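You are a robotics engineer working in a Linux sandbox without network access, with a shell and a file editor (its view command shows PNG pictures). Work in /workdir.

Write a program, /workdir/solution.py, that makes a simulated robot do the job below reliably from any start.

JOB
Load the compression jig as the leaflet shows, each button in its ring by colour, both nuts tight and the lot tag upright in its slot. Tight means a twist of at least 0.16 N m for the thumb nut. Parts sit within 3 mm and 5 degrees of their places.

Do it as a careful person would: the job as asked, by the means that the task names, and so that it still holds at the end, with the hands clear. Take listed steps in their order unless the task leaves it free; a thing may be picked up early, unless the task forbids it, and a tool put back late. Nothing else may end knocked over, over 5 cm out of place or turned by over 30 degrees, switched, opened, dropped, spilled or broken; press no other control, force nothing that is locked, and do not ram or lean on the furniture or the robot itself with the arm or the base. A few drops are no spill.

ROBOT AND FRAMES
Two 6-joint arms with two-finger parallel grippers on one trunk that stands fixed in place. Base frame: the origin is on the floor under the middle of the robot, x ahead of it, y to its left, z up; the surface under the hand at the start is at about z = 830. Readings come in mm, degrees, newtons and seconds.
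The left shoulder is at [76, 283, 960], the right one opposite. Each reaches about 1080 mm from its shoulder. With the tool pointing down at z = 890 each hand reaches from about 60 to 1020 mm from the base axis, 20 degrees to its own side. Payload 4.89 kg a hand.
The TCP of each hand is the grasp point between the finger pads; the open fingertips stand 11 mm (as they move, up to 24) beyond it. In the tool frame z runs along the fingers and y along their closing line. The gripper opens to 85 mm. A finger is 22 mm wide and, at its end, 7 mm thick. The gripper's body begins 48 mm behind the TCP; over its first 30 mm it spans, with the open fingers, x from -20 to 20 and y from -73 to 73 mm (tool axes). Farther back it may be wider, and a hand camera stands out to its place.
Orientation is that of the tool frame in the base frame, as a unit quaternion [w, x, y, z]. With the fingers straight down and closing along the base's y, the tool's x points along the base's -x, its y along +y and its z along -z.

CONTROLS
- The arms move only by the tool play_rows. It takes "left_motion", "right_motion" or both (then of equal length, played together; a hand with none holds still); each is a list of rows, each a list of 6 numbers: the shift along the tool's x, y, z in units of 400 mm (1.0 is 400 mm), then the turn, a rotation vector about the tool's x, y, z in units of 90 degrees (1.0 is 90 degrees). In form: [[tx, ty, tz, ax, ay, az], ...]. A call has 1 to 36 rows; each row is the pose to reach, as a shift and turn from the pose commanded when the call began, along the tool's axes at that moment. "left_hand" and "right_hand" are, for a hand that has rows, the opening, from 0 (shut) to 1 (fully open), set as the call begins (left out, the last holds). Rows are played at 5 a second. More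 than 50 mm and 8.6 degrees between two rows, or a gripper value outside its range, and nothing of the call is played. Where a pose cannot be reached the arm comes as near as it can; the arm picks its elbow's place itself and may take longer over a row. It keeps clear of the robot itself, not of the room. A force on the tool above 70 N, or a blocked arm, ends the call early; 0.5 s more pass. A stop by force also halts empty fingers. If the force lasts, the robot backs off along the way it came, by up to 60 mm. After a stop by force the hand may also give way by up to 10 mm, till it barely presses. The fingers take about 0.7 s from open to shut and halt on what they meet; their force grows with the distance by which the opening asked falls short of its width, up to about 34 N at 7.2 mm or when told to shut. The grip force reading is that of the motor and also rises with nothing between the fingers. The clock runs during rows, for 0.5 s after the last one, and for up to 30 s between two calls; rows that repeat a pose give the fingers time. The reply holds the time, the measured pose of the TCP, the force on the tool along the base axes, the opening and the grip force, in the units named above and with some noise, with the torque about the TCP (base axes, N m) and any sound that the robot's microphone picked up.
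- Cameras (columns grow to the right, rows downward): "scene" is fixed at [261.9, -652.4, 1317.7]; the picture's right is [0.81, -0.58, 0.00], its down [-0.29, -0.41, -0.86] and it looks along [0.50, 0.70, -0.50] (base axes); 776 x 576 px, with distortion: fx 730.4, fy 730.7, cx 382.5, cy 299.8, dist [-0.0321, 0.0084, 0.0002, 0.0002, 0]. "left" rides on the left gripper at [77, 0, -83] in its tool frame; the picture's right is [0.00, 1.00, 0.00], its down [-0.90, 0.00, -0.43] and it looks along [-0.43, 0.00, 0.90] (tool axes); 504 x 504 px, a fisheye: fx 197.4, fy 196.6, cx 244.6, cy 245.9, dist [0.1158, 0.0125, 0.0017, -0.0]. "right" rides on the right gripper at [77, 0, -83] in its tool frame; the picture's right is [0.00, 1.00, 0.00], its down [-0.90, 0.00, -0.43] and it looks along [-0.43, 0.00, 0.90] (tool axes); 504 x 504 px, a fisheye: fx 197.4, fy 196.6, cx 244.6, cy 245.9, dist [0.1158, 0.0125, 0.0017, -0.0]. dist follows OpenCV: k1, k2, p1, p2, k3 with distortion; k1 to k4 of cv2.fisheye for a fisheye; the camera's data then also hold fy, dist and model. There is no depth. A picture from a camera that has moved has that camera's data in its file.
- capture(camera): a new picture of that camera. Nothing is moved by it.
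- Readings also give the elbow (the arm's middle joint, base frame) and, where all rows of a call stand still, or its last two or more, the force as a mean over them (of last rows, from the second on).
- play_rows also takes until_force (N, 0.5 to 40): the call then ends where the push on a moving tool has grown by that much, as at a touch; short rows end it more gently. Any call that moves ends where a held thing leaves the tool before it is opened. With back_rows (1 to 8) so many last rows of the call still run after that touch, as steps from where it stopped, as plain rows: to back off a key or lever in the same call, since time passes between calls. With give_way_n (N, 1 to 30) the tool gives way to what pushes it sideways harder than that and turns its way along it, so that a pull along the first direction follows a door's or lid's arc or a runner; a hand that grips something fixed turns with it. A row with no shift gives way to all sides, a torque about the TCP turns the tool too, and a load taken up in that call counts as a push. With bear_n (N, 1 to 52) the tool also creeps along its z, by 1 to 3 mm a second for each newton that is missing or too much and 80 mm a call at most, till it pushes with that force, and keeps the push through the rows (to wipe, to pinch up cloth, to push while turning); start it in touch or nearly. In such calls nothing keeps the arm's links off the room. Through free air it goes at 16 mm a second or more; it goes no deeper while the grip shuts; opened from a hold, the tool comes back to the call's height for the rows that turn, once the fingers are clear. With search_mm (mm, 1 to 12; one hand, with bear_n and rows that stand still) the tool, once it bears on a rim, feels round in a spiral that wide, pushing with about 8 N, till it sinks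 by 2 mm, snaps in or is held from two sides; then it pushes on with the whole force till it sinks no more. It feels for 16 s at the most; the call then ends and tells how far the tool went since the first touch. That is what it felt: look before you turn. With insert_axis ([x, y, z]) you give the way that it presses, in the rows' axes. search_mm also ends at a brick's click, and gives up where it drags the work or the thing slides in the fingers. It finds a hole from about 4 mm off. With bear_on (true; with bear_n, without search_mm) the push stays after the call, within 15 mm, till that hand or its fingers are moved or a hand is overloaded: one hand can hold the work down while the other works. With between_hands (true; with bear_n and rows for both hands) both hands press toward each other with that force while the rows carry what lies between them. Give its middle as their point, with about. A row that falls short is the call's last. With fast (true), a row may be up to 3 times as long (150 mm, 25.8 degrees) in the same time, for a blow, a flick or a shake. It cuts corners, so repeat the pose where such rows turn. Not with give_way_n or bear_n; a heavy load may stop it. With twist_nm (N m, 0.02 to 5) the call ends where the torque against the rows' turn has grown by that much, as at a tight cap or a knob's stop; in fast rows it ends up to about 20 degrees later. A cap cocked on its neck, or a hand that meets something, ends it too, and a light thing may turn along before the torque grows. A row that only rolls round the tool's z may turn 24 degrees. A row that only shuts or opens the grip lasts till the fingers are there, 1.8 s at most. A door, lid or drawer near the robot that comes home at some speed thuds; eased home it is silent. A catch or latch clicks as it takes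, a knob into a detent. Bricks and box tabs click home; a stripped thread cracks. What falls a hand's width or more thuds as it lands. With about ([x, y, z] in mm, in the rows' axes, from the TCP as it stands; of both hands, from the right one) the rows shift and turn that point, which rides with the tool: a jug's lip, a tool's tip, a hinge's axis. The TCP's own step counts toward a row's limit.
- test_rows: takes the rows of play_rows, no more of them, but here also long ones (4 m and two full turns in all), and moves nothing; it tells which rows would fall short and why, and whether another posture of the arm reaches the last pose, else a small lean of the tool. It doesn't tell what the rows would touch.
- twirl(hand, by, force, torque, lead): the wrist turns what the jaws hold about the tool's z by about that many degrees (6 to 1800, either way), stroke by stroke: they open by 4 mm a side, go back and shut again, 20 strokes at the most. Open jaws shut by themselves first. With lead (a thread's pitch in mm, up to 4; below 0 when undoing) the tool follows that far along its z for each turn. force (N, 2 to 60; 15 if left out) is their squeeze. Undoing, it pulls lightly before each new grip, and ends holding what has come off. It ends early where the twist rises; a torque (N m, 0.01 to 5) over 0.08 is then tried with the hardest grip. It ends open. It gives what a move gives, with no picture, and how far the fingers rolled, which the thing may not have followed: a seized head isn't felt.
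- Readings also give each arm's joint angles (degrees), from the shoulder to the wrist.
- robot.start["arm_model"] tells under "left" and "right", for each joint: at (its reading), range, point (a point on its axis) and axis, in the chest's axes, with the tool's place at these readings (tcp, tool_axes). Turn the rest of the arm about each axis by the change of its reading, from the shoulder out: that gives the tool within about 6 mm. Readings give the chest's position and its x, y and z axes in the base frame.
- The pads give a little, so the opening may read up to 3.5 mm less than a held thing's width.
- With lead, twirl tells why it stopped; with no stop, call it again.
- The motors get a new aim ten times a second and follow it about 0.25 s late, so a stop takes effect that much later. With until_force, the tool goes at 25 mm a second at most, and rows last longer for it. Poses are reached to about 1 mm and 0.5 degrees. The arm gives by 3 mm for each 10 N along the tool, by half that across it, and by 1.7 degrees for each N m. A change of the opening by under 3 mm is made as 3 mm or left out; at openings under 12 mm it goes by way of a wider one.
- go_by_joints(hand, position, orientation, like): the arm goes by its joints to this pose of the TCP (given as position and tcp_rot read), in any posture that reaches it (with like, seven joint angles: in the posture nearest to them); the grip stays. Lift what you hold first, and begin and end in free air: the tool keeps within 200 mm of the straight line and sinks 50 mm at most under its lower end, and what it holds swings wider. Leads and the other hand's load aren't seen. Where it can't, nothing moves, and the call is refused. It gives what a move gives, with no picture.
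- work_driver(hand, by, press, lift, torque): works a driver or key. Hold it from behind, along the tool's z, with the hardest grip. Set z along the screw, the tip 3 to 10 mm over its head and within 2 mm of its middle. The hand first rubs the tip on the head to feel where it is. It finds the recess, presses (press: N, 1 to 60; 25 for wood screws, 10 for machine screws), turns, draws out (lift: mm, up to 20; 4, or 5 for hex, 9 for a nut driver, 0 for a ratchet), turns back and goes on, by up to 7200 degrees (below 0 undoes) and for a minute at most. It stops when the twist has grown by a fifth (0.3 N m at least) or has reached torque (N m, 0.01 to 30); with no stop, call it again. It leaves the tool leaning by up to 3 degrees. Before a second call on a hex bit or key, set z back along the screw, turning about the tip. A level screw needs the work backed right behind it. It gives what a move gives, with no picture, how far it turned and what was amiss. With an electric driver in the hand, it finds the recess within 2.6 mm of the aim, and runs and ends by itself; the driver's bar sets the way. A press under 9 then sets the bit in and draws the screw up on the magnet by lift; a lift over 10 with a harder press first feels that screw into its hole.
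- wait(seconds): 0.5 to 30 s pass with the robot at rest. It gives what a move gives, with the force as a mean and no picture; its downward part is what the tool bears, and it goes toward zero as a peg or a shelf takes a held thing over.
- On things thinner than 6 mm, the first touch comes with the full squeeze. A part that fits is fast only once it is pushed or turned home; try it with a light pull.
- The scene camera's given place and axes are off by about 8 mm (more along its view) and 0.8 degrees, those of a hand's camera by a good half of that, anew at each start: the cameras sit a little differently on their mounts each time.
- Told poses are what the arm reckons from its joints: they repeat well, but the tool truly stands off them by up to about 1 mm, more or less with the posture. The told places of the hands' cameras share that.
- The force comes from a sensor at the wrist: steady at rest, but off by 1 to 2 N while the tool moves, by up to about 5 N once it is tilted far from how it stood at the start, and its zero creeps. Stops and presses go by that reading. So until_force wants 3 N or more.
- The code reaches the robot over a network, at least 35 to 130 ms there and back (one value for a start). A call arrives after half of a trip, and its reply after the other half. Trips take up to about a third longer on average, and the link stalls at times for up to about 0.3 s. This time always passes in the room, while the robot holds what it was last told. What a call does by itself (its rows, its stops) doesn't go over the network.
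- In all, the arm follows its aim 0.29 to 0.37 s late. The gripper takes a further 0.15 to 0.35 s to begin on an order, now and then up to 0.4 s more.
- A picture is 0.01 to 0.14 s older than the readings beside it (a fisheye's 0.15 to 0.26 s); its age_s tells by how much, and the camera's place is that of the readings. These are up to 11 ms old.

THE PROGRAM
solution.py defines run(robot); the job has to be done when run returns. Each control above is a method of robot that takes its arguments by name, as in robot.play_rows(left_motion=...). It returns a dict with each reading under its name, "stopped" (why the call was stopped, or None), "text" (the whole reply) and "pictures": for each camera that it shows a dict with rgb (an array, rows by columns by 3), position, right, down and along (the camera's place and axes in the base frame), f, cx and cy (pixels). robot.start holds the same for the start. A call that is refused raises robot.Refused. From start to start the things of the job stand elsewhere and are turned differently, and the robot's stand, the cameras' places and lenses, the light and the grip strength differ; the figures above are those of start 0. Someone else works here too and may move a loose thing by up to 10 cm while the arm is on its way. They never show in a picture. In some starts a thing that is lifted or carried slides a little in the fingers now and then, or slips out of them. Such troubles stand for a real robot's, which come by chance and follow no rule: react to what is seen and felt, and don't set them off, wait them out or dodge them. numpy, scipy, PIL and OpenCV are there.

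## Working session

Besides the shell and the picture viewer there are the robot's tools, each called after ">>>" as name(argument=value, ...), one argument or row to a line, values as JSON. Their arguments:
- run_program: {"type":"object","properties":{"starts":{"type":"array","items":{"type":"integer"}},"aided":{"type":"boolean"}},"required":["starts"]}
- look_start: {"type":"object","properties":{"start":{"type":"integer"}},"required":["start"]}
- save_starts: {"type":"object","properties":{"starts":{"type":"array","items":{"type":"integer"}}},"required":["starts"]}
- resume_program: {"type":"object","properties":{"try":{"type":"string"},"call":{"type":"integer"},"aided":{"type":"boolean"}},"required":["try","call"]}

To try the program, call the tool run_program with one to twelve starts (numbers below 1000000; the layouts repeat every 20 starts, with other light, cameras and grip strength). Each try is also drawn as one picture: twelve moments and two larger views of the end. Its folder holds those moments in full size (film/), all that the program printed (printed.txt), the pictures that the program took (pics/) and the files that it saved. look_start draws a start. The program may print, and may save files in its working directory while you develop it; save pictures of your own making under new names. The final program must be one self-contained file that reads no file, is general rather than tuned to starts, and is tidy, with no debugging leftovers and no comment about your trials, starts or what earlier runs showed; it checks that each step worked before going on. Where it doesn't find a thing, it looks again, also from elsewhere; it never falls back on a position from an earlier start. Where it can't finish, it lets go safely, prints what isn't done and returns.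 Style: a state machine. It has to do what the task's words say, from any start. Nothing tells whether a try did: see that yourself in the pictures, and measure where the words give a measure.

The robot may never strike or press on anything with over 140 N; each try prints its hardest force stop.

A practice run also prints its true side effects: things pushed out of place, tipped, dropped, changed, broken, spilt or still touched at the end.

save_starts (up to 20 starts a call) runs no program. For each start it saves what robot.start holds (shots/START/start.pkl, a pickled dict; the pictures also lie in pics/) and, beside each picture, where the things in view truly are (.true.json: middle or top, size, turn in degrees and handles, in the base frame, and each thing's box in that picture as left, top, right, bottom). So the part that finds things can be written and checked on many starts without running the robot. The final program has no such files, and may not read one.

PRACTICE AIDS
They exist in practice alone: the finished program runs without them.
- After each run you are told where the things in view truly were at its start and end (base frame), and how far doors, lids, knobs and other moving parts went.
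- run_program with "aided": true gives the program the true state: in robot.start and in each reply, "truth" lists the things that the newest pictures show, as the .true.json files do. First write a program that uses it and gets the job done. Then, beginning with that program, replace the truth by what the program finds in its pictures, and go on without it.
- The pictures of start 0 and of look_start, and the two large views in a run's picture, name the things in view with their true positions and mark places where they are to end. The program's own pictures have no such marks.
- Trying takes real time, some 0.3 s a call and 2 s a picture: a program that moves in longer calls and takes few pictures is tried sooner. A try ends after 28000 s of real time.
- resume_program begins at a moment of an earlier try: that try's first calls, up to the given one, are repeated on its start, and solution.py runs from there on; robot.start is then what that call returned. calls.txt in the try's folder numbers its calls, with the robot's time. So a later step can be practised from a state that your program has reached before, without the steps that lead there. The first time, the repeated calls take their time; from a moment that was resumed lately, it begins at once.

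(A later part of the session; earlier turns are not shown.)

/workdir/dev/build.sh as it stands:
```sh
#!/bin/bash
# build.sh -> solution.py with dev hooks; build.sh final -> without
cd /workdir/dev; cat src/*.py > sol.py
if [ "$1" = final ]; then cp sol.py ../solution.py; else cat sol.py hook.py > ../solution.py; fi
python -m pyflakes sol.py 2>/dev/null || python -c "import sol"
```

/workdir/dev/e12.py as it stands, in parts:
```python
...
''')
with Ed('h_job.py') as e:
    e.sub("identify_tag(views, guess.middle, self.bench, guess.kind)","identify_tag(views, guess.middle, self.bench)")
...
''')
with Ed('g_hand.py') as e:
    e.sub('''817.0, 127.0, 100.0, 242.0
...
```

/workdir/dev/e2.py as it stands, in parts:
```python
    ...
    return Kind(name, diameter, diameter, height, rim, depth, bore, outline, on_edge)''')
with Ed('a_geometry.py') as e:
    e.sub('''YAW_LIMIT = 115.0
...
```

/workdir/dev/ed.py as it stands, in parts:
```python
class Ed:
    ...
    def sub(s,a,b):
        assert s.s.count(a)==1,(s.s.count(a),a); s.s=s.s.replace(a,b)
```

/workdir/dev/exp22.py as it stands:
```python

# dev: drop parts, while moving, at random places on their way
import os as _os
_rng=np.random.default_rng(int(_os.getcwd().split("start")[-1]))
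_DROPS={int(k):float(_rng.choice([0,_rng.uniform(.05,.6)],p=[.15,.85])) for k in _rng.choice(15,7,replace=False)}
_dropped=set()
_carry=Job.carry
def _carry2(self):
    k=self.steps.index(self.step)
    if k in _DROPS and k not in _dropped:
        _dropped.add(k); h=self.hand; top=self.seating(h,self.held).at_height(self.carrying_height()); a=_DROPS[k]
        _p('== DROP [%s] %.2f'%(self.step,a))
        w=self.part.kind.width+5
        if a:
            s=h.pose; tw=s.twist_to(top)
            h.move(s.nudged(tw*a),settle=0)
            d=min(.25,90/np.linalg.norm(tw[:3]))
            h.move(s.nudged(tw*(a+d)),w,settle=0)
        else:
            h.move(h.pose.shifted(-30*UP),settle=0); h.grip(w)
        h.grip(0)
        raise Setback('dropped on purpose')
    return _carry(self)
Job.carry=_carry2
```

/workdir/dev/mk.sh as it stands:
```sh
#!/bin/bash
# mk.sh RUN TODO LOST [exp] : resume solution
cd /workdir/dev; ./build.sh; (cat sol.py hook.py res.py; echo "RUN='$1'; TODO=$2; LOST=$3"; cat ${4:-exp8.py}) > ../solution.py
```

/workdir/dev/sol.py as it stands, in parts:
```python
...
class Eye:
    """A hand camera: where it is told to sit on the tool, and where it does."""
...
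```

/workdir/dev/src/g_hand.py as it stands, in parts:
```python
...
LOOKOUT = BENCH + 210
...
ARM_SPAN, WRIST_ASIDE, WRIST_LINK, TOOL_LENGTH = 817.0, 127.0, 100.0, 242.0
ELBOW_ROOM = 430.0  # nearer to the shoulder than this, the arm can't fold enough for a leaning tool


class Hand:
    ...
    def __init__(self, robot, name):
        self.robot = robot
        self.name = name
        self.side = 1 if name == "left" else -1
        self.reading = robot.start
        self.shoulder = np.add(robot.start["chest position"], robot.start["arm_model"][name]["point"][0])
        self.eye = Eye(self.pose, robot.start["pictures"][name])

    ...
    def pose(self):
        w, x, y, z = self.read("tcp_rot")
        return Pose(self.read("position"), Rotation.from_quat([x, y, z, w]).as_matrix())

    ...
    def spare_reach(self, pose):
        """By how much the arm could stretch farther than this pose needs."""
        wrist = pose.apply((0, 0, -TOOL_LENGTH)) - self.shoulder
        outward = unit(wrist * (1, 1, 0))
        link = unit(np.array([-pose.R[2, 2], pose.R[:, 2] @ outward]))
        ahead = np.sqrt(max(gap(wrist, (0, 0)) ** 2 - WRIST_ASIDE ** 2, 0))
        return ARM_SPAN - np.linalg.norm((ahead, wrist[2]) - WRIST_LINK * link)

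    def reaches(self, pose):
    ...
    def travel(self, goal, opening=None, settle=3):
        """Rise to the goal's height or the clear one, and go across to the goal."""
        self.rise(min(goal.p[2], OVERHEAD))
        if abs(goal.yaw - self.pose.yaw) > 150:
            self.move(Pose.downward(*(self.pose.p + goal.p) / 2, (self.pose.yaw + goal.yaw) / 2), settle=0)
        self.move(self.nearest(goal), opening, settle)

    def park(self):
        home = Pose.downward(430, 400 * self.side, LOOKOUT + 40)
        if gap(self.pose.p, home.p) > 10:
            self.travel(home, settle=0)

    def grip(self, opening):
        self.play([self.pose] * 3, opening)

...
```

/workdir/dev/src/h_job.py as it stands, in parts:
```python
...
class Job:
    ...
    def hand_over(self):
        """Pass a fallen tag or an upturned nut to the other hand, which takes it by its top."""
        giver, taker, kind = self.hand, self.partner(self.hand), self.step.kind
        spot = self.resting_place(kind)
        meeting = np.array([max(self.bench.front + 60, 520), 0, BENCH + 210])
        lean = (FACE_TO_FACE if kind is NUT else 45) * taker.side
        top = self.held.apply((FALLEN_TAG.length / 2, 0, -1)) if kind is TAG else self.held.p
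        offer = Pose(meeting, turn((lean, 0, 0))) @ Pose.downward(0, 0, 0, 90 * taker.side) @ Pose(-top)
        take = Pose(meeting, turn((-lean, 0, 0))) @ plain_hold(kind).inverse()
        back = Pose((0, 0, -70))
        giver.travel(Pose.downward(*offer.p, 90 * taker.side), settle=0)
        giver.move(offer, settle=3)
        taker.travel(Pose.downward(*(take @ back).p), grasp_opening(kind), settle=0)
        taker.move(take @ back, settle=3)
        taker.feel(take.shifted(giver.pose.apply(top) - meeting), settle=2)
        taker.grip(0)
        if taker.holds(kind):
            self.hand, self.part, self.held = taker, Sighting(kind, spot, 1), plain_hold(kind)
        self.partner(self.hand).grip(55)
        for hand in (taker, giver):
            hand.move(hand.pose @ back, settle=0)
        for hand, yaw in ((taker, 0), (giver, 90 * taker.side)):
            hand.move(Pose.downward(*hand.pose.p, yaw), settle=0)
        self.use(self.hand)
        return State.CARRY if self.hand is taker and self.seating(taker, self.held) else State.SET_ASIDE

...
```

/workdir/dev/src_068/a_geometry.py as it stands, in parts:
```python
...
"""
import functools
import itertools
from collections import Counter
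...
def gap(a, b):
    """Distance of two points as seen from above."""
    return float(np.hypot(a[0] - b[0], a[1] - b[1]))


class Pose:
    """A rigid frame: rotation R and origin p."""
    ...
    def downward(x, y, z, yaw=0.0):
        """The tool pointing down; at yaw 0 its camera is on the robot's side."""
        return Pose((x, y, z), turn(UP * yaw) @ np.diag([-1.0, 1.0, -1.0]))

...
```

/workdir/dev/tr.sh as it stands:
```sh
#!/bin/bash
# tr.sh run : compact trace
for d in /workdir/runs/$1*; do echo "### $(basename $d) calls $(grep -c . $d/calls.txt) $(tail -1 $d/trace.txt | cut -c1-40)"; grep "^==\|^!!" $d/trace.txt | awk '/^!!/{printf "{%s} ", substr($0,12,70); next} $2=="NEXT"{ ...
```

```bash
cd /workdir; grep -v "stock spacer" runs/069_start200/trace.txt | sed -n 1,120p | cut -c1-150
```

```text
   1 wait r [ 601.5  -30.2 1039.3] w 47.6 F [1.3 1.9 0.8]   
== NEXT [None] view 0 cpu 1
== FIND [lot tag at -62 mm, 0 mm over the base] view 0 cpu 1
== SEARCH [lot tag at -62 mm, 0 mm over the base] view 0 cpu 1
   2 play_ r [ 429.8 -400.3 1080.2] w 47.6 F [ 0.   0.8 -0.3]   
   3 play_ l [ 519.7  139.6 1009.8] w 84.8 F [0.1 0.2 0. ]   
   5 play_ l [ 620.   140.4 1009.9] w 84.8 F [-0.8  0.3  0.4]   
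   7 play_ l [ 619.9  149.3 1010.3] w 84.8 F [0.5 0.  0. ]   
   9 play_ l [ 620.6  160.6 1010.2] w 84.8 F [ 0.6 -0.4  0.3]   
   11 play_ l [ 519.8  160.3 1010. ] w 84.8 F [ 0.2 -0.6  0.2]   
  jig [763.7 113.7 848. ] 171.15
  stock lot tag  [572.1 206.6 847.8] tilt 87 yaw 103.7 s 0.51
== NEXT [lot tag at -62 mm, 0 mm over the base] view 5 cpu 19
== FIND [lot tag at -62 mm, 0 mm over the base] view 5 cpu 19
   13 play_ l [ 428.9  399.3 1080.3] w 84.8 F [ 0.1 -0.8  0.4]   
   14 play_ r [569.8 207.5 965.5] w 85.2 F [ 0.1  0.8 -0.3]   
   16 play_ r [571.8 206.4 965.9] w 85.2 F [-0.1  0.9 -0.7]   
   18 play_ r [572.2 206.7 966. ] w 85.2 F [ 0.1  0.6 -0.2]   
   20 play_ r [572.2 206.7 965.9] w 85.2 F [-0.3  0.6 -0.2]   
    identify_tag -> lot tag  [572.5 207.9 848.4] tilt 90 yaw -111.1 s 0.56
== DRAG [lot tag at -62 mm, 0 mm over the base] view 9 cpu 21
   22 play_ r [572.7 207.3 966.1] w 85.2 F [ 0.   0.7 -0.5]   
   23 play_ r [572.  208.5 966. ] w 0.0 F [-0.4  0.4  0.1]   
   24 play_ r [573.1 207.6 889.9] w 0.0 F [-0.2  0.6  0.9] {'until_force': 4.0}  TOUCH
   25 play_ r [602.  215.5 874.9] w 0.0 F [0.  0.1 0. ] {'bear_n': 4}  
   26 play_ r [601.4 215.3 966.2] w 0.0 F [ 0.   0.7 -0.3]   
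== FIND [lot tag at -62 mm, 0 mm over the base] view 9 cpu 22
   27 play_ r [602.1 215.7 965.9] w 85.2 F [ 0.   0.7 -0.3]   
   29 play_ r [601.7 215.5 966.1] w 85.2 F [ 0.2  0.6 -0.1]   
   31 play_ r [601.3 215.7 966. ] w 85.2 F [ 0.2  0.5 -0.3]   
   33 play_ r [601.2 215.6 966. ] w 85.2 F [ 0.2  1.1 -0.4]   
    identify_tag -> lot tag  [591.7 209.  830.7] tilt 1 yaw 89.9 s 0.78
== PICK [lot tag at -62 mm, 0 mm over the base] view 13 cpu 24
   35 play_ r [591.8 208.8 965.7] w 50.0 F [0.7 0.3 0.1]   
   36 play_ r [591.4 209.2 854.1] w 50.0 F [-0.3  0.4 -0.1] {'until_force': 4.0}  
   37 play_ r [591.2 209.4 851.2] w 50.0 F [-0.5  0.5  2.8] {'bear_n': 3}  
   38 play_ r [592.  209.4 853.1] w 36.0 F [-0.7  1.1  2.8] {'bear_n': 3}  
   39 play_ r [591.9 209.3 940.1] w 36.0 F [-0.1  0.8 -0.5]   
  held [ 0.3  0.  22.4] tilt 0.5
== HAND_OVER [lot tag at -62 mm, 0 mm over the base] view 13 cpu 24
   40 play_ r [591.9 209.1 965.8] w 36.0 F [ 0.1  0.5 -0.5]   
   41 play_ r [ 601.7  -30.6 1042.2] w 36.0 F [ 0.2  0.8 -0.2]   
   42 play_ r [ 600.8  -31.2 1041.9] w 36.0 F [1.4 1.9 0.3]   
   43 play_ l [ 600.7   55.3 1095.1] w 15.9 F [-0.1  0.  -0.2]   
   44 play_ l [ 600.9   56.1 1096.1] w 15.9 F [0.5 1.3 1.5]   
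   45 play_ l [ 600.5    5.7 1045.8] w 15.9 F [1.1 1.2 1.9] {'until_force': 4.0}  
   46 play_ l [ 600.6    6.  1045.4] w 2.4 F [1.4 1.7 1.1]   stopped in row 2 (right hand): the held thing left the tool; the commanded pose is now th
!! SETBACK stopped in row 2 (right hand): the held thing left the tool; the commanded pose is now the measured one
== RECOVER [lot tag at -62 mm, 0 mm over the base] view 13 cpu 24
   47 play_ r [ 600.8  -31.8 1042.5] w 22.0 F [0.4 0.8 1.3]   
   48 play_ r [ 600.8  -31.8 1042.5] w 47.2 F [1.5 1.6 0.6]   
== SEARCH [lot tag at -62 mm, 0 mm over the base] view 13 cpu 24
   49 play_ l [ 430.   399.9 1080.3] w 2.4 F [-0.1 -1.  -0.1]   
   50 play_ r [ 540.9  -41.8 1010. ] w 85.2 F [-0.1  0.6 -0.3]   
   52 play_ r [ 640.7  -41.2 1009.7] w 85.2 F [-0.3  0.6  0.2]   
   54 play_ r [ 641.3  -32.4 1010. ] w 85.2 F [-0.2  0.7 -0.5]   
   56 play_ r [ 641.2  -21.4 1009.7] w 85.2 F [-0.1  0.3  0.1]   
   58 play_ r [ 540.2  -21.9 1010.2] w 85.2 F [0.2 0.5 0.1]   
  jig [763.7 113.7 848. ] 171.15
== NEXT [lot tag at -62 mm, 0 mm over the base] view 18 cpu 30
== FIND [lot tag at -62 mm, 0 mm over the base] view 18 cpu 30
== SEARCH [lot tag at -62 mm, 0 mm over the base] view 18 cpu 30
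   60 play_ r [ 429.8 -400.  1079. ] w 85.2 F [-0.2  0.6 -0.6]   
   61 play_ l [ 500.2  434.5 1040.2] w 85.2 F [-0.8 -0.3  0.5]   
   63 play_ l [ 498.8  275.5 1040.3] w 85.2 F [-0.3  0.1  0.4]   
   65 play_ l [ 499.6  114.4 1039. ] w 85.2 F [-0.1  1.  -0.4]   
   67 play_ l [ 499.5  -44.4 1040.1] w 85.2 F [ 0.3  0.6 -0.2]   
   69 play_ l [ 690.3  -46.  1040.2] w 85.2 F [-0.4 -0.1 -0.3]   
   71 play_ l [ 690.4  115.  1039.3] w 85.2 F [-0.3  0.1  0.5]   
   73 play_ l [ 689.9  274.9 1039.8] w 85.2 F [-0.5 -1.2  1. ]   
   75 play_ l [ 690.5  435.3 1039.3] w 85.2 F [ 0.4 -0.5  0. ]   
   77 play_ l [ 430.1  398.5 1080. ] w 85.2 F [ 0.3 -0.2  0.7]   
   78 play_ r [ 500.3 -435.2 1040. ] w 85.2 F [ 0.2  1.  -0.1]   
   80 play_ r [ 499.7 -274.7 1040.5] w 85.2 F [ 0.2  0.2 -0.6]   
   82 play_ r [ 500.  -115.  1040.8] w 85.2 F [ 0.3  0.2 -0.2]   
   84 play_ r [ 499.8   45.1 1039.8] w 85.2 F [ 0.8  0.4 -0.4]   
   86 play_ r [ 689.7   44.7 1039.1] w 85.2 F [ 0.3  0.3 -0.4]   
   88 play_ r [ 690.3 -114.9 1040.5] w 85.2 F [ 0.   1.  -0.8]   
   90 play_ r [ 690.2 -274.9 1038.9] w 85.2 F [ 0.1  1.2 -0.7]   
   92 play_ r [ 689.9 -434.8 1039.8] w 85.2 F [ 0.3  0.9 -0.9]   
  jig [763.7 113.7 848. ] 171.15
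  stock lot tag  [431.5 375.7 831.1] tilt 1 yaw -90.4 s 0.69
== NEXT [lot tag at -62 mm, 0 mm over the base] view 34 cpu 62
== FIND [lot tag at -62 mm, 0 mm over the base] view 34 cpu 62
   94 play_ r [457.4 293.2 975.1] w 85.2 F [ 1.8 -0.2 -0.7]   
   96 play_ r [457.1 293.7 975.1] w 85.2 F [ 0.7 -1.  -0.5]   
    identify_tag -> lot tag  [430.4 377.3 829.8] tilt 1 yaw -90.3 s 0.80
== PICK [lot tag at -62 mm, 0 mm over the base] view 36 cpu 63
   98 play_ r [457.1 293.7 975.1] w 85.2 F [ 1.3 -0.7 -0.6]   
   99 play_ r [457.2 293.7 975.1] w 50.0 F [ 1.3 -1.1 -0.6]   
   100 play_ r [457.2 293.7 975.1] w 50.0 F [ 1.3 -0.9 -0.5] {'until_force': 4.0}  
!! SETBACK something is in the way of the fingers
== RECOVER [lot tag at -62 mm, 0 mm over the base] view 36 cpu 63
== FIND [lot tag at -62 mm, 0 mm over the base] view 36 cpu 63
   101 play_ r [457.5 293.7 975.2] w 85.2 F [ 1.2 -1.2 -0.6]   
   103 play_ r [457.5 293.7 975.2] w 85.2 F [ 1.4 -0.9 -0.5]   
   104 play_ r [457.5 293.7 975.2] w 85.2 F [ 1.2 -1.1 -0.4]   
    identify_tag -> lot tag  [430.4 376.3 830.9] tilt 1 yaw -90.1 s 0.81
== PICK [lot tag at -62 mm, 0 mm over the base] view 38 cpu 64
   106 play_ r [457.5 293.7 975.2] w 85.2 F [ 0.7 -1.2 -0.6]   
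   107 play_ r [457.2 294.6 975.2] w 50.0 F [ 1.2 -1.5 -0.5]   
   108 play_ r [457.2 294.6 975.2] w 50.0 F [ 1.8 -1.6 -0.5] {'until_force': 4.0}  
!! SETBACK something is in the way of the fingers
== RECOVER [lot tag at -62 mm, 0 mm over the base] view 38 cpu 64
== FIND [lot tag at -62 mm, 0 mm over the base] view 38 cpu 64
   109 play_ r [457.  294.1 975.2] w 85.2 F [ 1.5 -0.8 -0.7]   
   111 play_ r [457.  294.1 975.2] w 85.2 F [ 1.9 -0.6 -0.5]   
    identify_tag -> lot tag  [429.3 357.7 872.4] tilt 0 yaw -0.2 s 0.55
== PICK [lot tag at -62 mm, 0 mm over the base] view 40 cpu 64
   113 play_ r [457.4 293.7 975.1] w 15.6 F [ 1.4 -0.7 -0.6]   
   114 play_ r [457.4 293.7 975.1] w 15.6 F [ 1.2 -0.5 -0.9] {'until_force': 4.0}  
!! SETBACK something is in the way of the fingers
== RECOVER [lot tag at -62 mm, 0 mm over the base] view 40 cpu 64
== FIND [lot tag at -62 mm, 0 mm over the base] view 40 cpu 64
   115 play_ r [ 431.3 -399.1 1084. ] w 15.6 F [ 0.4  0.5 -0.8]   
   116 play_ l [428.6 357.8 967.1] w 85.2 F [-0.5  0.2  0.6]   
   118 play_ l [429.3 357.8 965.9] w 85.2 F [-0.6  0.7  0.4]   
    identify_tag -> lot tag  [431.8 375.3 831.7] tilt 2 yaw -90.4 s 0.77
== DRAG [lot tag at -62 mm, 0 mm over the base] view 42 cpu 65
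   120 play_ l [432.  375.2 965.7] w 0.0 F [-0.4 -0.7  0. ]   
```

```bash
cd /workdir; for f in runs/068_start200 runs/068_start203 runs/068_start202; do echo $f; grep -B7 -A16 "== HAND_OVER \[lot" $f/trace.txt | cut -c1-150 | head -56; done
```

```text
runs/068_start200
   657 play_ r [818.3   2.5 965.9] w 84.8 F [ 0.4  0.3 -0.4]   
   658 play_ r [817.7   4.4 966.2] w 50.0 F [ 0.2  0.4 -0.4]   
   659 play_ r [817.4   4.5 861.3] w 50.0 F [-0.4  0.4 -0.2] {'until_force': 4.0}  
   660 play_ r [817.7   4.3 858.7] w 50.4 F [0.3 0.5 4.3] {'bear_n': 3}  
   661 play_ r [818.1   4.5 860.8] w 36.0 F [-0.5 -0.2  2.5] {'bear_n': 3}  
   662 play_ r [818.    4.3 938. ] w 36.0 F [ 0.1  0.4 -0.4]   
  held [-0.5  0.  20.8] tilt 4.2
== HAND_OVER [lot tag at -62 mm, 0 mm over the base] view 193 cpu 153
   663 play_ r [817.8   4.3 966.2] w 36.0 F [ 0.   0.3 -0.3]   
   664 play_ r [ 709.6  -13.4 1003.2] w 36.0 F [ 0.3  0.7 -0.4]   
   665 play_ r [ 601.6  -29.5 1038.8] w 36.0 F [ 0.3  0.2 -0.2]   
   666 play_ r [ 601.4  -30.2 1039.1] w 0.0 F [1.4 1.8 0.5]   stopped in row 12 (right hand): the held thing left the tool; the commanded pose is now 
!! SETBACK stopped in row 12 (right hand): the held thing left the tool; the commanded pose is now the measured one
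== RECOVER [lot tag at -62 mm, 0 mm over the base] view 193 cpu 153
   667 play_ r [ 601.4  -30.2 1039.2] w 0.0 F [1.6 1.7 0.7]   
   668 play_ r [ 601.4  -30.1 1039.2] w 47.6 F [1.4 1.9 0.8]   
== SEARCH [lot tag at -62 mm, 0 mm over the base] view 193 cpu 153
   669 play_ r [ 542.   -40.5 1010.4] w 85.2 F [ 0.2  0.4 -0.1]   
   671 play_ r [ 640.7  -39.6 1009.6] w 85.2 F [-0.2  0.2 -0.5]   
   673 play_ r [ 641.5  -30.8 1010. ] w 85.2 F [-0.1  0.6 -0.3]   
   675 play_ r [ 641.6  -19.9 1010.2] w 85.2 F [-0.3  0.7 -0.3]   
   677 play_ r [ 541.2  -19.6 1009.5] w 85.2 F [ 0.5  0.5 -0.4]   
  jig [763.7 113.7 848. ] 171.15
  stock lot tag  [952.6 -21.3 872.7] tilt 0 yaw 85.0 s 0.31
runs/068_start203
== PICK [lot tag at -62 mm, 0 mm over the base] view 207 cpu 185
   690 play_ r [ 787.8 -215.5  965.7] w 50.4 F [ 0.3 -0.9  0.7]   
   691 play_ r [ 788.4 -216.8  864.5] w 50.4 F [ 0.3 -0.1  0.7] {'until_force': 4.0}  
   692 play_ r [ 788.1 -216.9  859.1] w 50.4 F [-0.4 -0.4  1.5] {'bear_n': 3}  
   693 play_ r [ 787.9 -216.9  861.3] w 36.0 F [ 0.  -0.1  3.6] {'bear_n': 3}  
   694 play_ r [ 787.6 -216.8  939.5] w 36.0 F [-0.1 -0.3  0.1]   
  held [-0.5  0.  20.9] tilt 3.4
== HAND_OVER [lot tag at -62 mm, 0 mm over the base] view 207 cpu 185
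   695 play_ r [ 788.1 -217.1  965.1] w 36.0 F [ 0.  -1.3  0.3]   
   696 play_ r [ 615.7  -28.9 1039.8] w 36.0 F [-0.2 -0.9  0.9]   
   697 play_ r [ 616.7  -29.7 1039.3] w 36.0 F [-0.7  0.6  1.1]   
   698 play_ l [ 616.    55.  1094.9] w 16.0 F [-0.2  0.7 -0.5]   
   699 play_ l [ 615.8   56.1 1096. ] w 16.4 F [ 0.9  0.5 -0.6]   
   700 play_ l [ 616.5   16.4 1056.1] w 16.4 F [0.  1.5 0.8] {'until_force': 4.0}  TOUCH
   701 play_ l [ 616.4   16.7 1056.2] w 0.0 F [ 0.9  0.6 -0.3]   
   702 play_ l [ 616.4   16.6 1056.3] w 55.2 F [ 0.4  0.7 -0.7]   
   703 play_ l [ 616.3   66.4 1105.6] w 55.2 F [ 0.5  0.5 -0.7]   
   704 play_ r [ 616.8  -79.5 1088.2] w 36.0 F [-0.1  0.6  1.2]   
   705 play_ l [ 616.2   65.9 1105.6] w 55.2 F [ 0.2  0.2 -0.4]   
   706 play_ r [ 616.7  -79.3 1088.8] w 36.0 F [0.5 0.1 0.5]   
   707 play_ l [ 429.3  400.  1080.4] w 55.2 F [ 0.3  0.3 -0.3]   
== SET_ASIDE [lot tag at -62 mm, 0 mm over the base] view 207 cpu 186
   708 play_ r [606.9 -78.9 940. ] w 36.0 F [ 0.1 -0.4  1.6]   
   709 play_ r [607.5 -79.7 854.2] w 36.0 F [ 0.3 -0.4  2.4] {'until_force': 4.0}  TOUCH
--
== PICK [lot tag at -62 mm, 0 mm over the base] view 209 cpu 186
   716 play_ r [607.5 -79.6 965.9] w 50.0 F [ 0.2 -0.3  1.4]   
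   717 play_ r [607.8 -79.  853. ] w 50.0 F [ 0.4 -0.7  1.7] {'until_force': 4.0}  
   718 play_ r [607.9 -79.2 851.2] w 50.0 F [ 0.  -0.6  1.2] {'bear_n': 3}  
   719 play_ r [607.8 -78.9 853.1] w 36.0 F [-0.1 -0.4  3.3] {'bear_n': 3}  
   720 play_ r [607.5 -79.1 939.3] w 36.0 F [0.3 0.  0. ]   
  held [ 0.   0.  20.7] tilt 0.5
== HAND_OVER [lot tag at -62 mm, 0 mm over the base] view 209 cpu 186
   721 play_ r [607.5 -79.  966.3] w 36.0 F [ 0.2 -0.7  0.7]   
   722 play_ r [ 615.   -30.3 1039.9] w 36.0 F [ 0.4 -0.6  0.3]   
   723 play_ r [ 616.1  -30.1 1040.7] w 36.0 F [0.4 0.5 1.6]   
   724 play_ l [ 616.2   55.1 1095.1] w 16.0 F [ 0.4  0.4 -0.2]   
   725 play_ l [ 616.    56.2 1095.9] w 16.0 F [ 1.   0.4 -0.8]   
   726 play_ l [ 615.5    6.3 1046.4] w 16.0 F [ 1.2  0.7 -0.5] {'until_force': 4.0}  
   727 play_ l [ 616.3    5.7 1046.1] w 2.4 F [1.  2.5 0.1]   
   728 play_ r [ 616.1  -30.6 1041.2] w 54.8 F [-0.4  0.5  1.8]   
   729 play_ l [ 616.    55.8 1096. ] w 2.4 F [ 0.7  0.8 -0.7]   
   730 play_ r [ 615.5  -79.6 1090.8] w 54.8 F [-0.2  0.3  0.7]   
   731 play_ l [ 615.9   55.1 1096.1] w 2.4 F [ 0.6  0.8 -0.5]   
   732 play_ r [ 615.7  -79.1 1090.8] w 54.8 F [ 0.5 -0.5  0.8]   
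   733 play_ r [ 430.6 -400.6 1079.9] w 54.8 F [0.7 0.3 1. ]   
== CARRY [lot tag at -62 mm, 0 mm over the base] view 209 cpu 187
   734 play_ l [645.   29.9 967.9] w 2.4 F [ 0.1  0.5 -0.2]   
    jig True 1.00 [715.1  61. ] -12.82 truth [([645.0, 30.0, 936.0], 0)]
runs/068_start202
== PICK [lot tag at -62 mm, 0 mm over the base] view 188 cpu 140
   637 play_ r [867.4 -71.8 966. ] w 50.4 F [ 0.6  1.1 -1. ]   
   638 play_ r [866.8 -71.3 860.9] w 50.4 F [ 0.3  1.1 -2.4] {'until_force': 4.0}  
   639 play_ r [866.9 -71.3 858.9] w 50.4 F [0.  0.9 2. ] {'bear_n': 3}  
   640 play_ r [866.2 -71.  861.3] w 36.1 F [0.2 1.4 2.6] {'bear_n': 3}  
   641 play_ r [866.8 -70.9 937.1] w 36.1 F [ 1.9  1.2 -1.9]   
  held [ 0.2  0.  20.9] tilt 3.6
== HAND_OVER [lot tag at -62 mm, 0 mm over the base] view 188 cpu 140
   642 play_ r [867.  -70.7 965.9] w 36.1 F [ 0.5  0.5 -2.1]   
   643 play_ r [ 652.9  -30.6 1041.9] w 36.1 F [ 1.2  0.7 -2.3]   
   644 play_ r [ 653.6  -30.5 1041.8] w 36.1 F [ 2.3  1.7 -2.8]   
   645 play_ l [ 655.3   55.9 1095.3] w 16.0 F [-0.1  0.2 -0.2]   
   646 play_ l [ 652.9   56.  1096.1] w 16.0 F [0.4 0.1 0. ]   
   647 play_ l [ 653.7    6.2 1046.5] w 16.0 F [0.3 0.1 0.6] {'until_force': 4.0}  
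   648 play_ l [ 653.7    6.2 1046.5] w 2.5 F [ 0.2 -0.3  0.7]   
   649 play_ r [ 653.5  -30.4 1041.6] w 55.7 F [ 2.2  1.5 -2.9]   
   650 play_ l [ 654.1   56.1 1095. ] w 2.5 F [ 0.4 -0.7 -0.2]   
   651 play_ r [ 653.6  -80.3 1091.3] w 55.7 F [ 1.9  2.  -2.5]   
   652 play_ l [ 653.8   56.  1095.7] w 2.5 F [ 0.5 -0.4 -0.3]   
   653 play_ r [ 653.8  -79.9 1090.9] w 55.7 F [ 0.9  1.1 -2. ]   
   654 play_ r [ 430.4 -400.9 1080.4] w 55.7 F [ 0.6  1.2 -1.9]   
== CARRY [lot tag at -62 mm, 0 mm over the base] view 188 cpu 140
   655 play_ l [897.3 223.1 967.6] w 2.5 F [-0.3 -0.5  0.1]   
    jig True 0.85 [828.8 187.4] 171.47 truth [([897.0, 223.0, 938.0], 0)]
```

```bash
cd /workdir/dev; cat > e13.py <<'EOF'
from ed import Ed
with Ed('a_geometry.py') as e:
    e.sub("import functools\n","import contextlib\nimport functools\n")
with Ed('g_hand.py') as e:
    e.sub('''for a leaning tool
''','''for a leaning tool
HAND_ROOM = 140.0  # what the other hand takes up around its parking place
''')
    e.sub('''        self.eye = Eye(self.pose''','''        self.home = Pose.downward(430, 400 * self.side, LOOKOUT + 40)
        self.eye = Eye(self.pose''')
    e.sub('''        """By how much the arm could stretch farther than this pose needs."""''','''        """How much farther than this pose the arm could go, till it is stretched or meets the parked hand."""''')
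    e.sub('''        return ARM_SPAN - np.linalg.norm((ahead, wrist[2]) - WRIST_LINK * link)
''','''        stretch = np.linalg.norm((ahead, wrist[2]) - WRIST_LINK * link)
        return min(ARM_SPAN - stretch, gap(pose.p, self.home.p * (1, -1, 1)) - HAND_ROOM)
''')
    e.sub('''        home = Pose.downward(430, 400 * self.side, LOOKOUT + 40)
        if gap(self.pose.p, home.p) > 10:
            self.travel(home, settle=0)
''','''        if gap(self.pose.p, self.home.p) > 10:
            self.travel(self.home, settle=0)
''')
with Ed('h_job.py') as e:
    e.sub('''        taker.grip(0)
''','''        with contextlib.suppress(Setback):  # the giver may lose its hold as these fingers shut
            taker.grip(0)
''')
EOF
python e13.py; ./mk.sh 068_start200 "[14]" "(580,150,900)"
```

```text
(no output)
```

>>> resume_program(
  try="068_start200",
  call=668,
  aided=true,
)

```text
start 200: the program ran to its end; ended at 2067 s after 74 calls; force stops 0; side effects: none; picture: runs/070_start200/film.png
truly, at the start (base frame, mm): compression jig middle [764.0, 113.0, 865.0], turned 171.0 degrees; steel spacer middle [878.0, 507.0, 835.0], turned 15.0 degrees; steel spacer middle [579.0, 216.0, 835.0], turned 25.0 degrees; test button middle [792.0, 414.0, 844.0], turned -121.0 degrees; test button middle [718.0, 396.0, 844.0], turned -78.0 degrees; test button middle [618.0, 437.0, 844.0], turned -105.0 degrees; platen middle [703.0, -87.0, 850.0], turned -92.0 degrees; steel spacer middle [626.0, 126.0, 835.0], turned -8.0 degrees; steel spacer middle [637.0, 181.0, 835.0], turned 152.0 degrees; test button middle [712.0, 276.0, 842.0], turned -163.0 degrees; test button middle [849.0, 331.0, 836.0], turned 19.0 degrees; test button middle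 [760.0, 471.0, 844.0], turned -78.0 degrees; platen middle [791.0, -89.0, 850.0], turned -92.0 degrees; lot tag middle [795.0, -215.0, 859.0], turned -2.0 degrees; thumb nut middle [541.0, -285.0, 838.0], turned -32.0 degrees; thumb nut middle [677.0, -308.0, 838.0], turned -74.0 degrees
truly, at the end (base frame, mm): compression jig middle [764.0, 113.0, 865.0], turned 171.0 degrees; steel spacer middle [699.0, 124.0, 873.0], turned 173.0 degrees; steel spacer middle [699.0, 123.0, 853.0], turned -24.0 degrees; test button middle [799.0, 108.0, 854.0], turned -60.0 degrees; test button middle [764.0, 114.0, 854.0], turned -88.0 degrees; test button middle [729.0, 118.0, 854.0], turned -45.0 degrees; platen middle [765.0, 113.0, 864.0], turned 171.0 degrees; test button middle [799.0, 108.0, 875.0], turned -133.0 degrees; test button middle [765.0, 114.0, 875.0], turned -12.0 degrees; test button middle [728.0, 118.0, 875.0], turned -87.0 degrees; platen middle [764.0, 113.0, 885.0], turned 171.0 degrees; lot tag middle [833.0, 149.0, 869.0], turned 171.0 degrees; thumb nut middle [829.0, 103.0, 898.0], turned -96.0 degrees; thumb nut middle [699.0, 123.0, 898.0], turned -26.0 degrees; parts board middle [711.0, 394.0, 834.0], turned -78.0 degrees
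```

```bash
cd /workdir/dev; ./tr.sh 070; ./mk.sh 068_start205 "[4,5]" "(634,345,900)"
```

```text
### 070_start200 calls 742 END cpu 21
| Fin Sea | Fin Dra Fin Pic Han Car Fit Che | Fin 
```

>>> resume_program(
  try="068_start205",
  call=180,
  aided=true,
)

```text
start 205: the program ran to its end; ended at 671 s after 102 calls; force stops 0; side effects: none; picture: runs/071_start205/film.png
truly, at the start (base frame, mm): compression jig middle [548.0, 27.0, 865.0], turned -171.0 degrees; steel spacer middle [682.0, 219.0, 835.0], turned 119.0 degrees; steel spacer middle [713.0, 124.0, 835.0], turned 133.0 degrees; test button middle [571.0, 289.0, 844.0], turned -69.0 degrees; test button middle [514.0, 260.0, 844.0], turned -146.0 degrees; test button middle [660.0, 434.0, 836.0], turned -87.0 degrees; platen middle [563.0, -194.0, 850.0], turned -83.0 degrees; steel spacer middle [707.0, 65.0, 835.0], turned 41.0 degrees; steel spacer middle [469.0, 347.0, 843.0], turned 51.0 degrees; test button middle [542.0, 208.0, 844.0], turned -69.0 degrees; test button middle [594.0, 228.0, 844.0], turned -69.0 degrees; test button middle [518.0, 376.0, 844.0], turned -145.0 degrees; platen middle [650.0, -182.0, 850.0], turned -83.0 degrees; lot tag middle [674.0, -305.0, 859.0], turned 7.0 degrees; thumb nut middle [376.0, -157.0, 838.0], turned -52.0 degrees; thumb nut middle [673.0, -405.0, 838.0], turned 89.0 degrees
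truly, at the end (base frame, mm): compression jig middle [548.0, 27.0, 865.0], turned -171.0 degrees; steel spacer middle [483.0, 17.0, 853.0], turned 99.0 degrees; steel spacer middle [713.0, 124.0, 835.0], turned 133.0 degrees; test button middle [584.0, 33.0, 854.0], turned -66.0 degrees; test button middle [548.0, 27.0, 854.0], turned -126.0 degrees; test button middle [512.0, 22.0, 854.0], turned -96.0 degrees; platen middle [548.0, 28.0, 864.0], turned 9.0 degrees; steel spacer middle [707.0, 65.0, 835.0], turned 41.0 degrees; steel spacer middle [613.0, 37.0, 853.0], turned 144.0 degrees; test button middle [542.0, 208.0, 844.0], turned -69.0 degrees; test button middle [594.0, 228.0, 844.0], turned -69.0 degrees; test button middle [518.0, 376.0, 844.0], turned -145.0 degrees; platen middle [650.0, -182.0, 850.0], turned -83.0 degrees; lot tag middle [674.0, -305.0, 859.0], turned 7.0 degrees; thumb nut middle [376.0, -157.0, 838.0], turned -52.0 degrees; thumb nut middle [673.0, -405.0, 838.0], turned 89.0 degrees
```

```bash
cd /workdir/dev; ./tr.sh 071; ./build.sh; cat exp22.py >> ../solution.py; rm -rf src_072; cp -r src src_072
```

```text
### 071_start205 calls 282 END cpu 49
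| Fin Sea | Fin Pic Set Fin Sea | ok | ok | Fin 
```

```bash
cd /workdir; ls runs | tail -4; tail -5 solution.py; diff -rq dev/src dev/src_072 && echo same
```

```text
068_start205
069_start200
070_start200
071_start205
            h.move(h.pose.shifted(-30*UP),settle=0); h.grip(w)
        h.grip(0)
        raise Setback('dropped on purpose')
    return _carry(self)
Job.carry=_carry2
same
```

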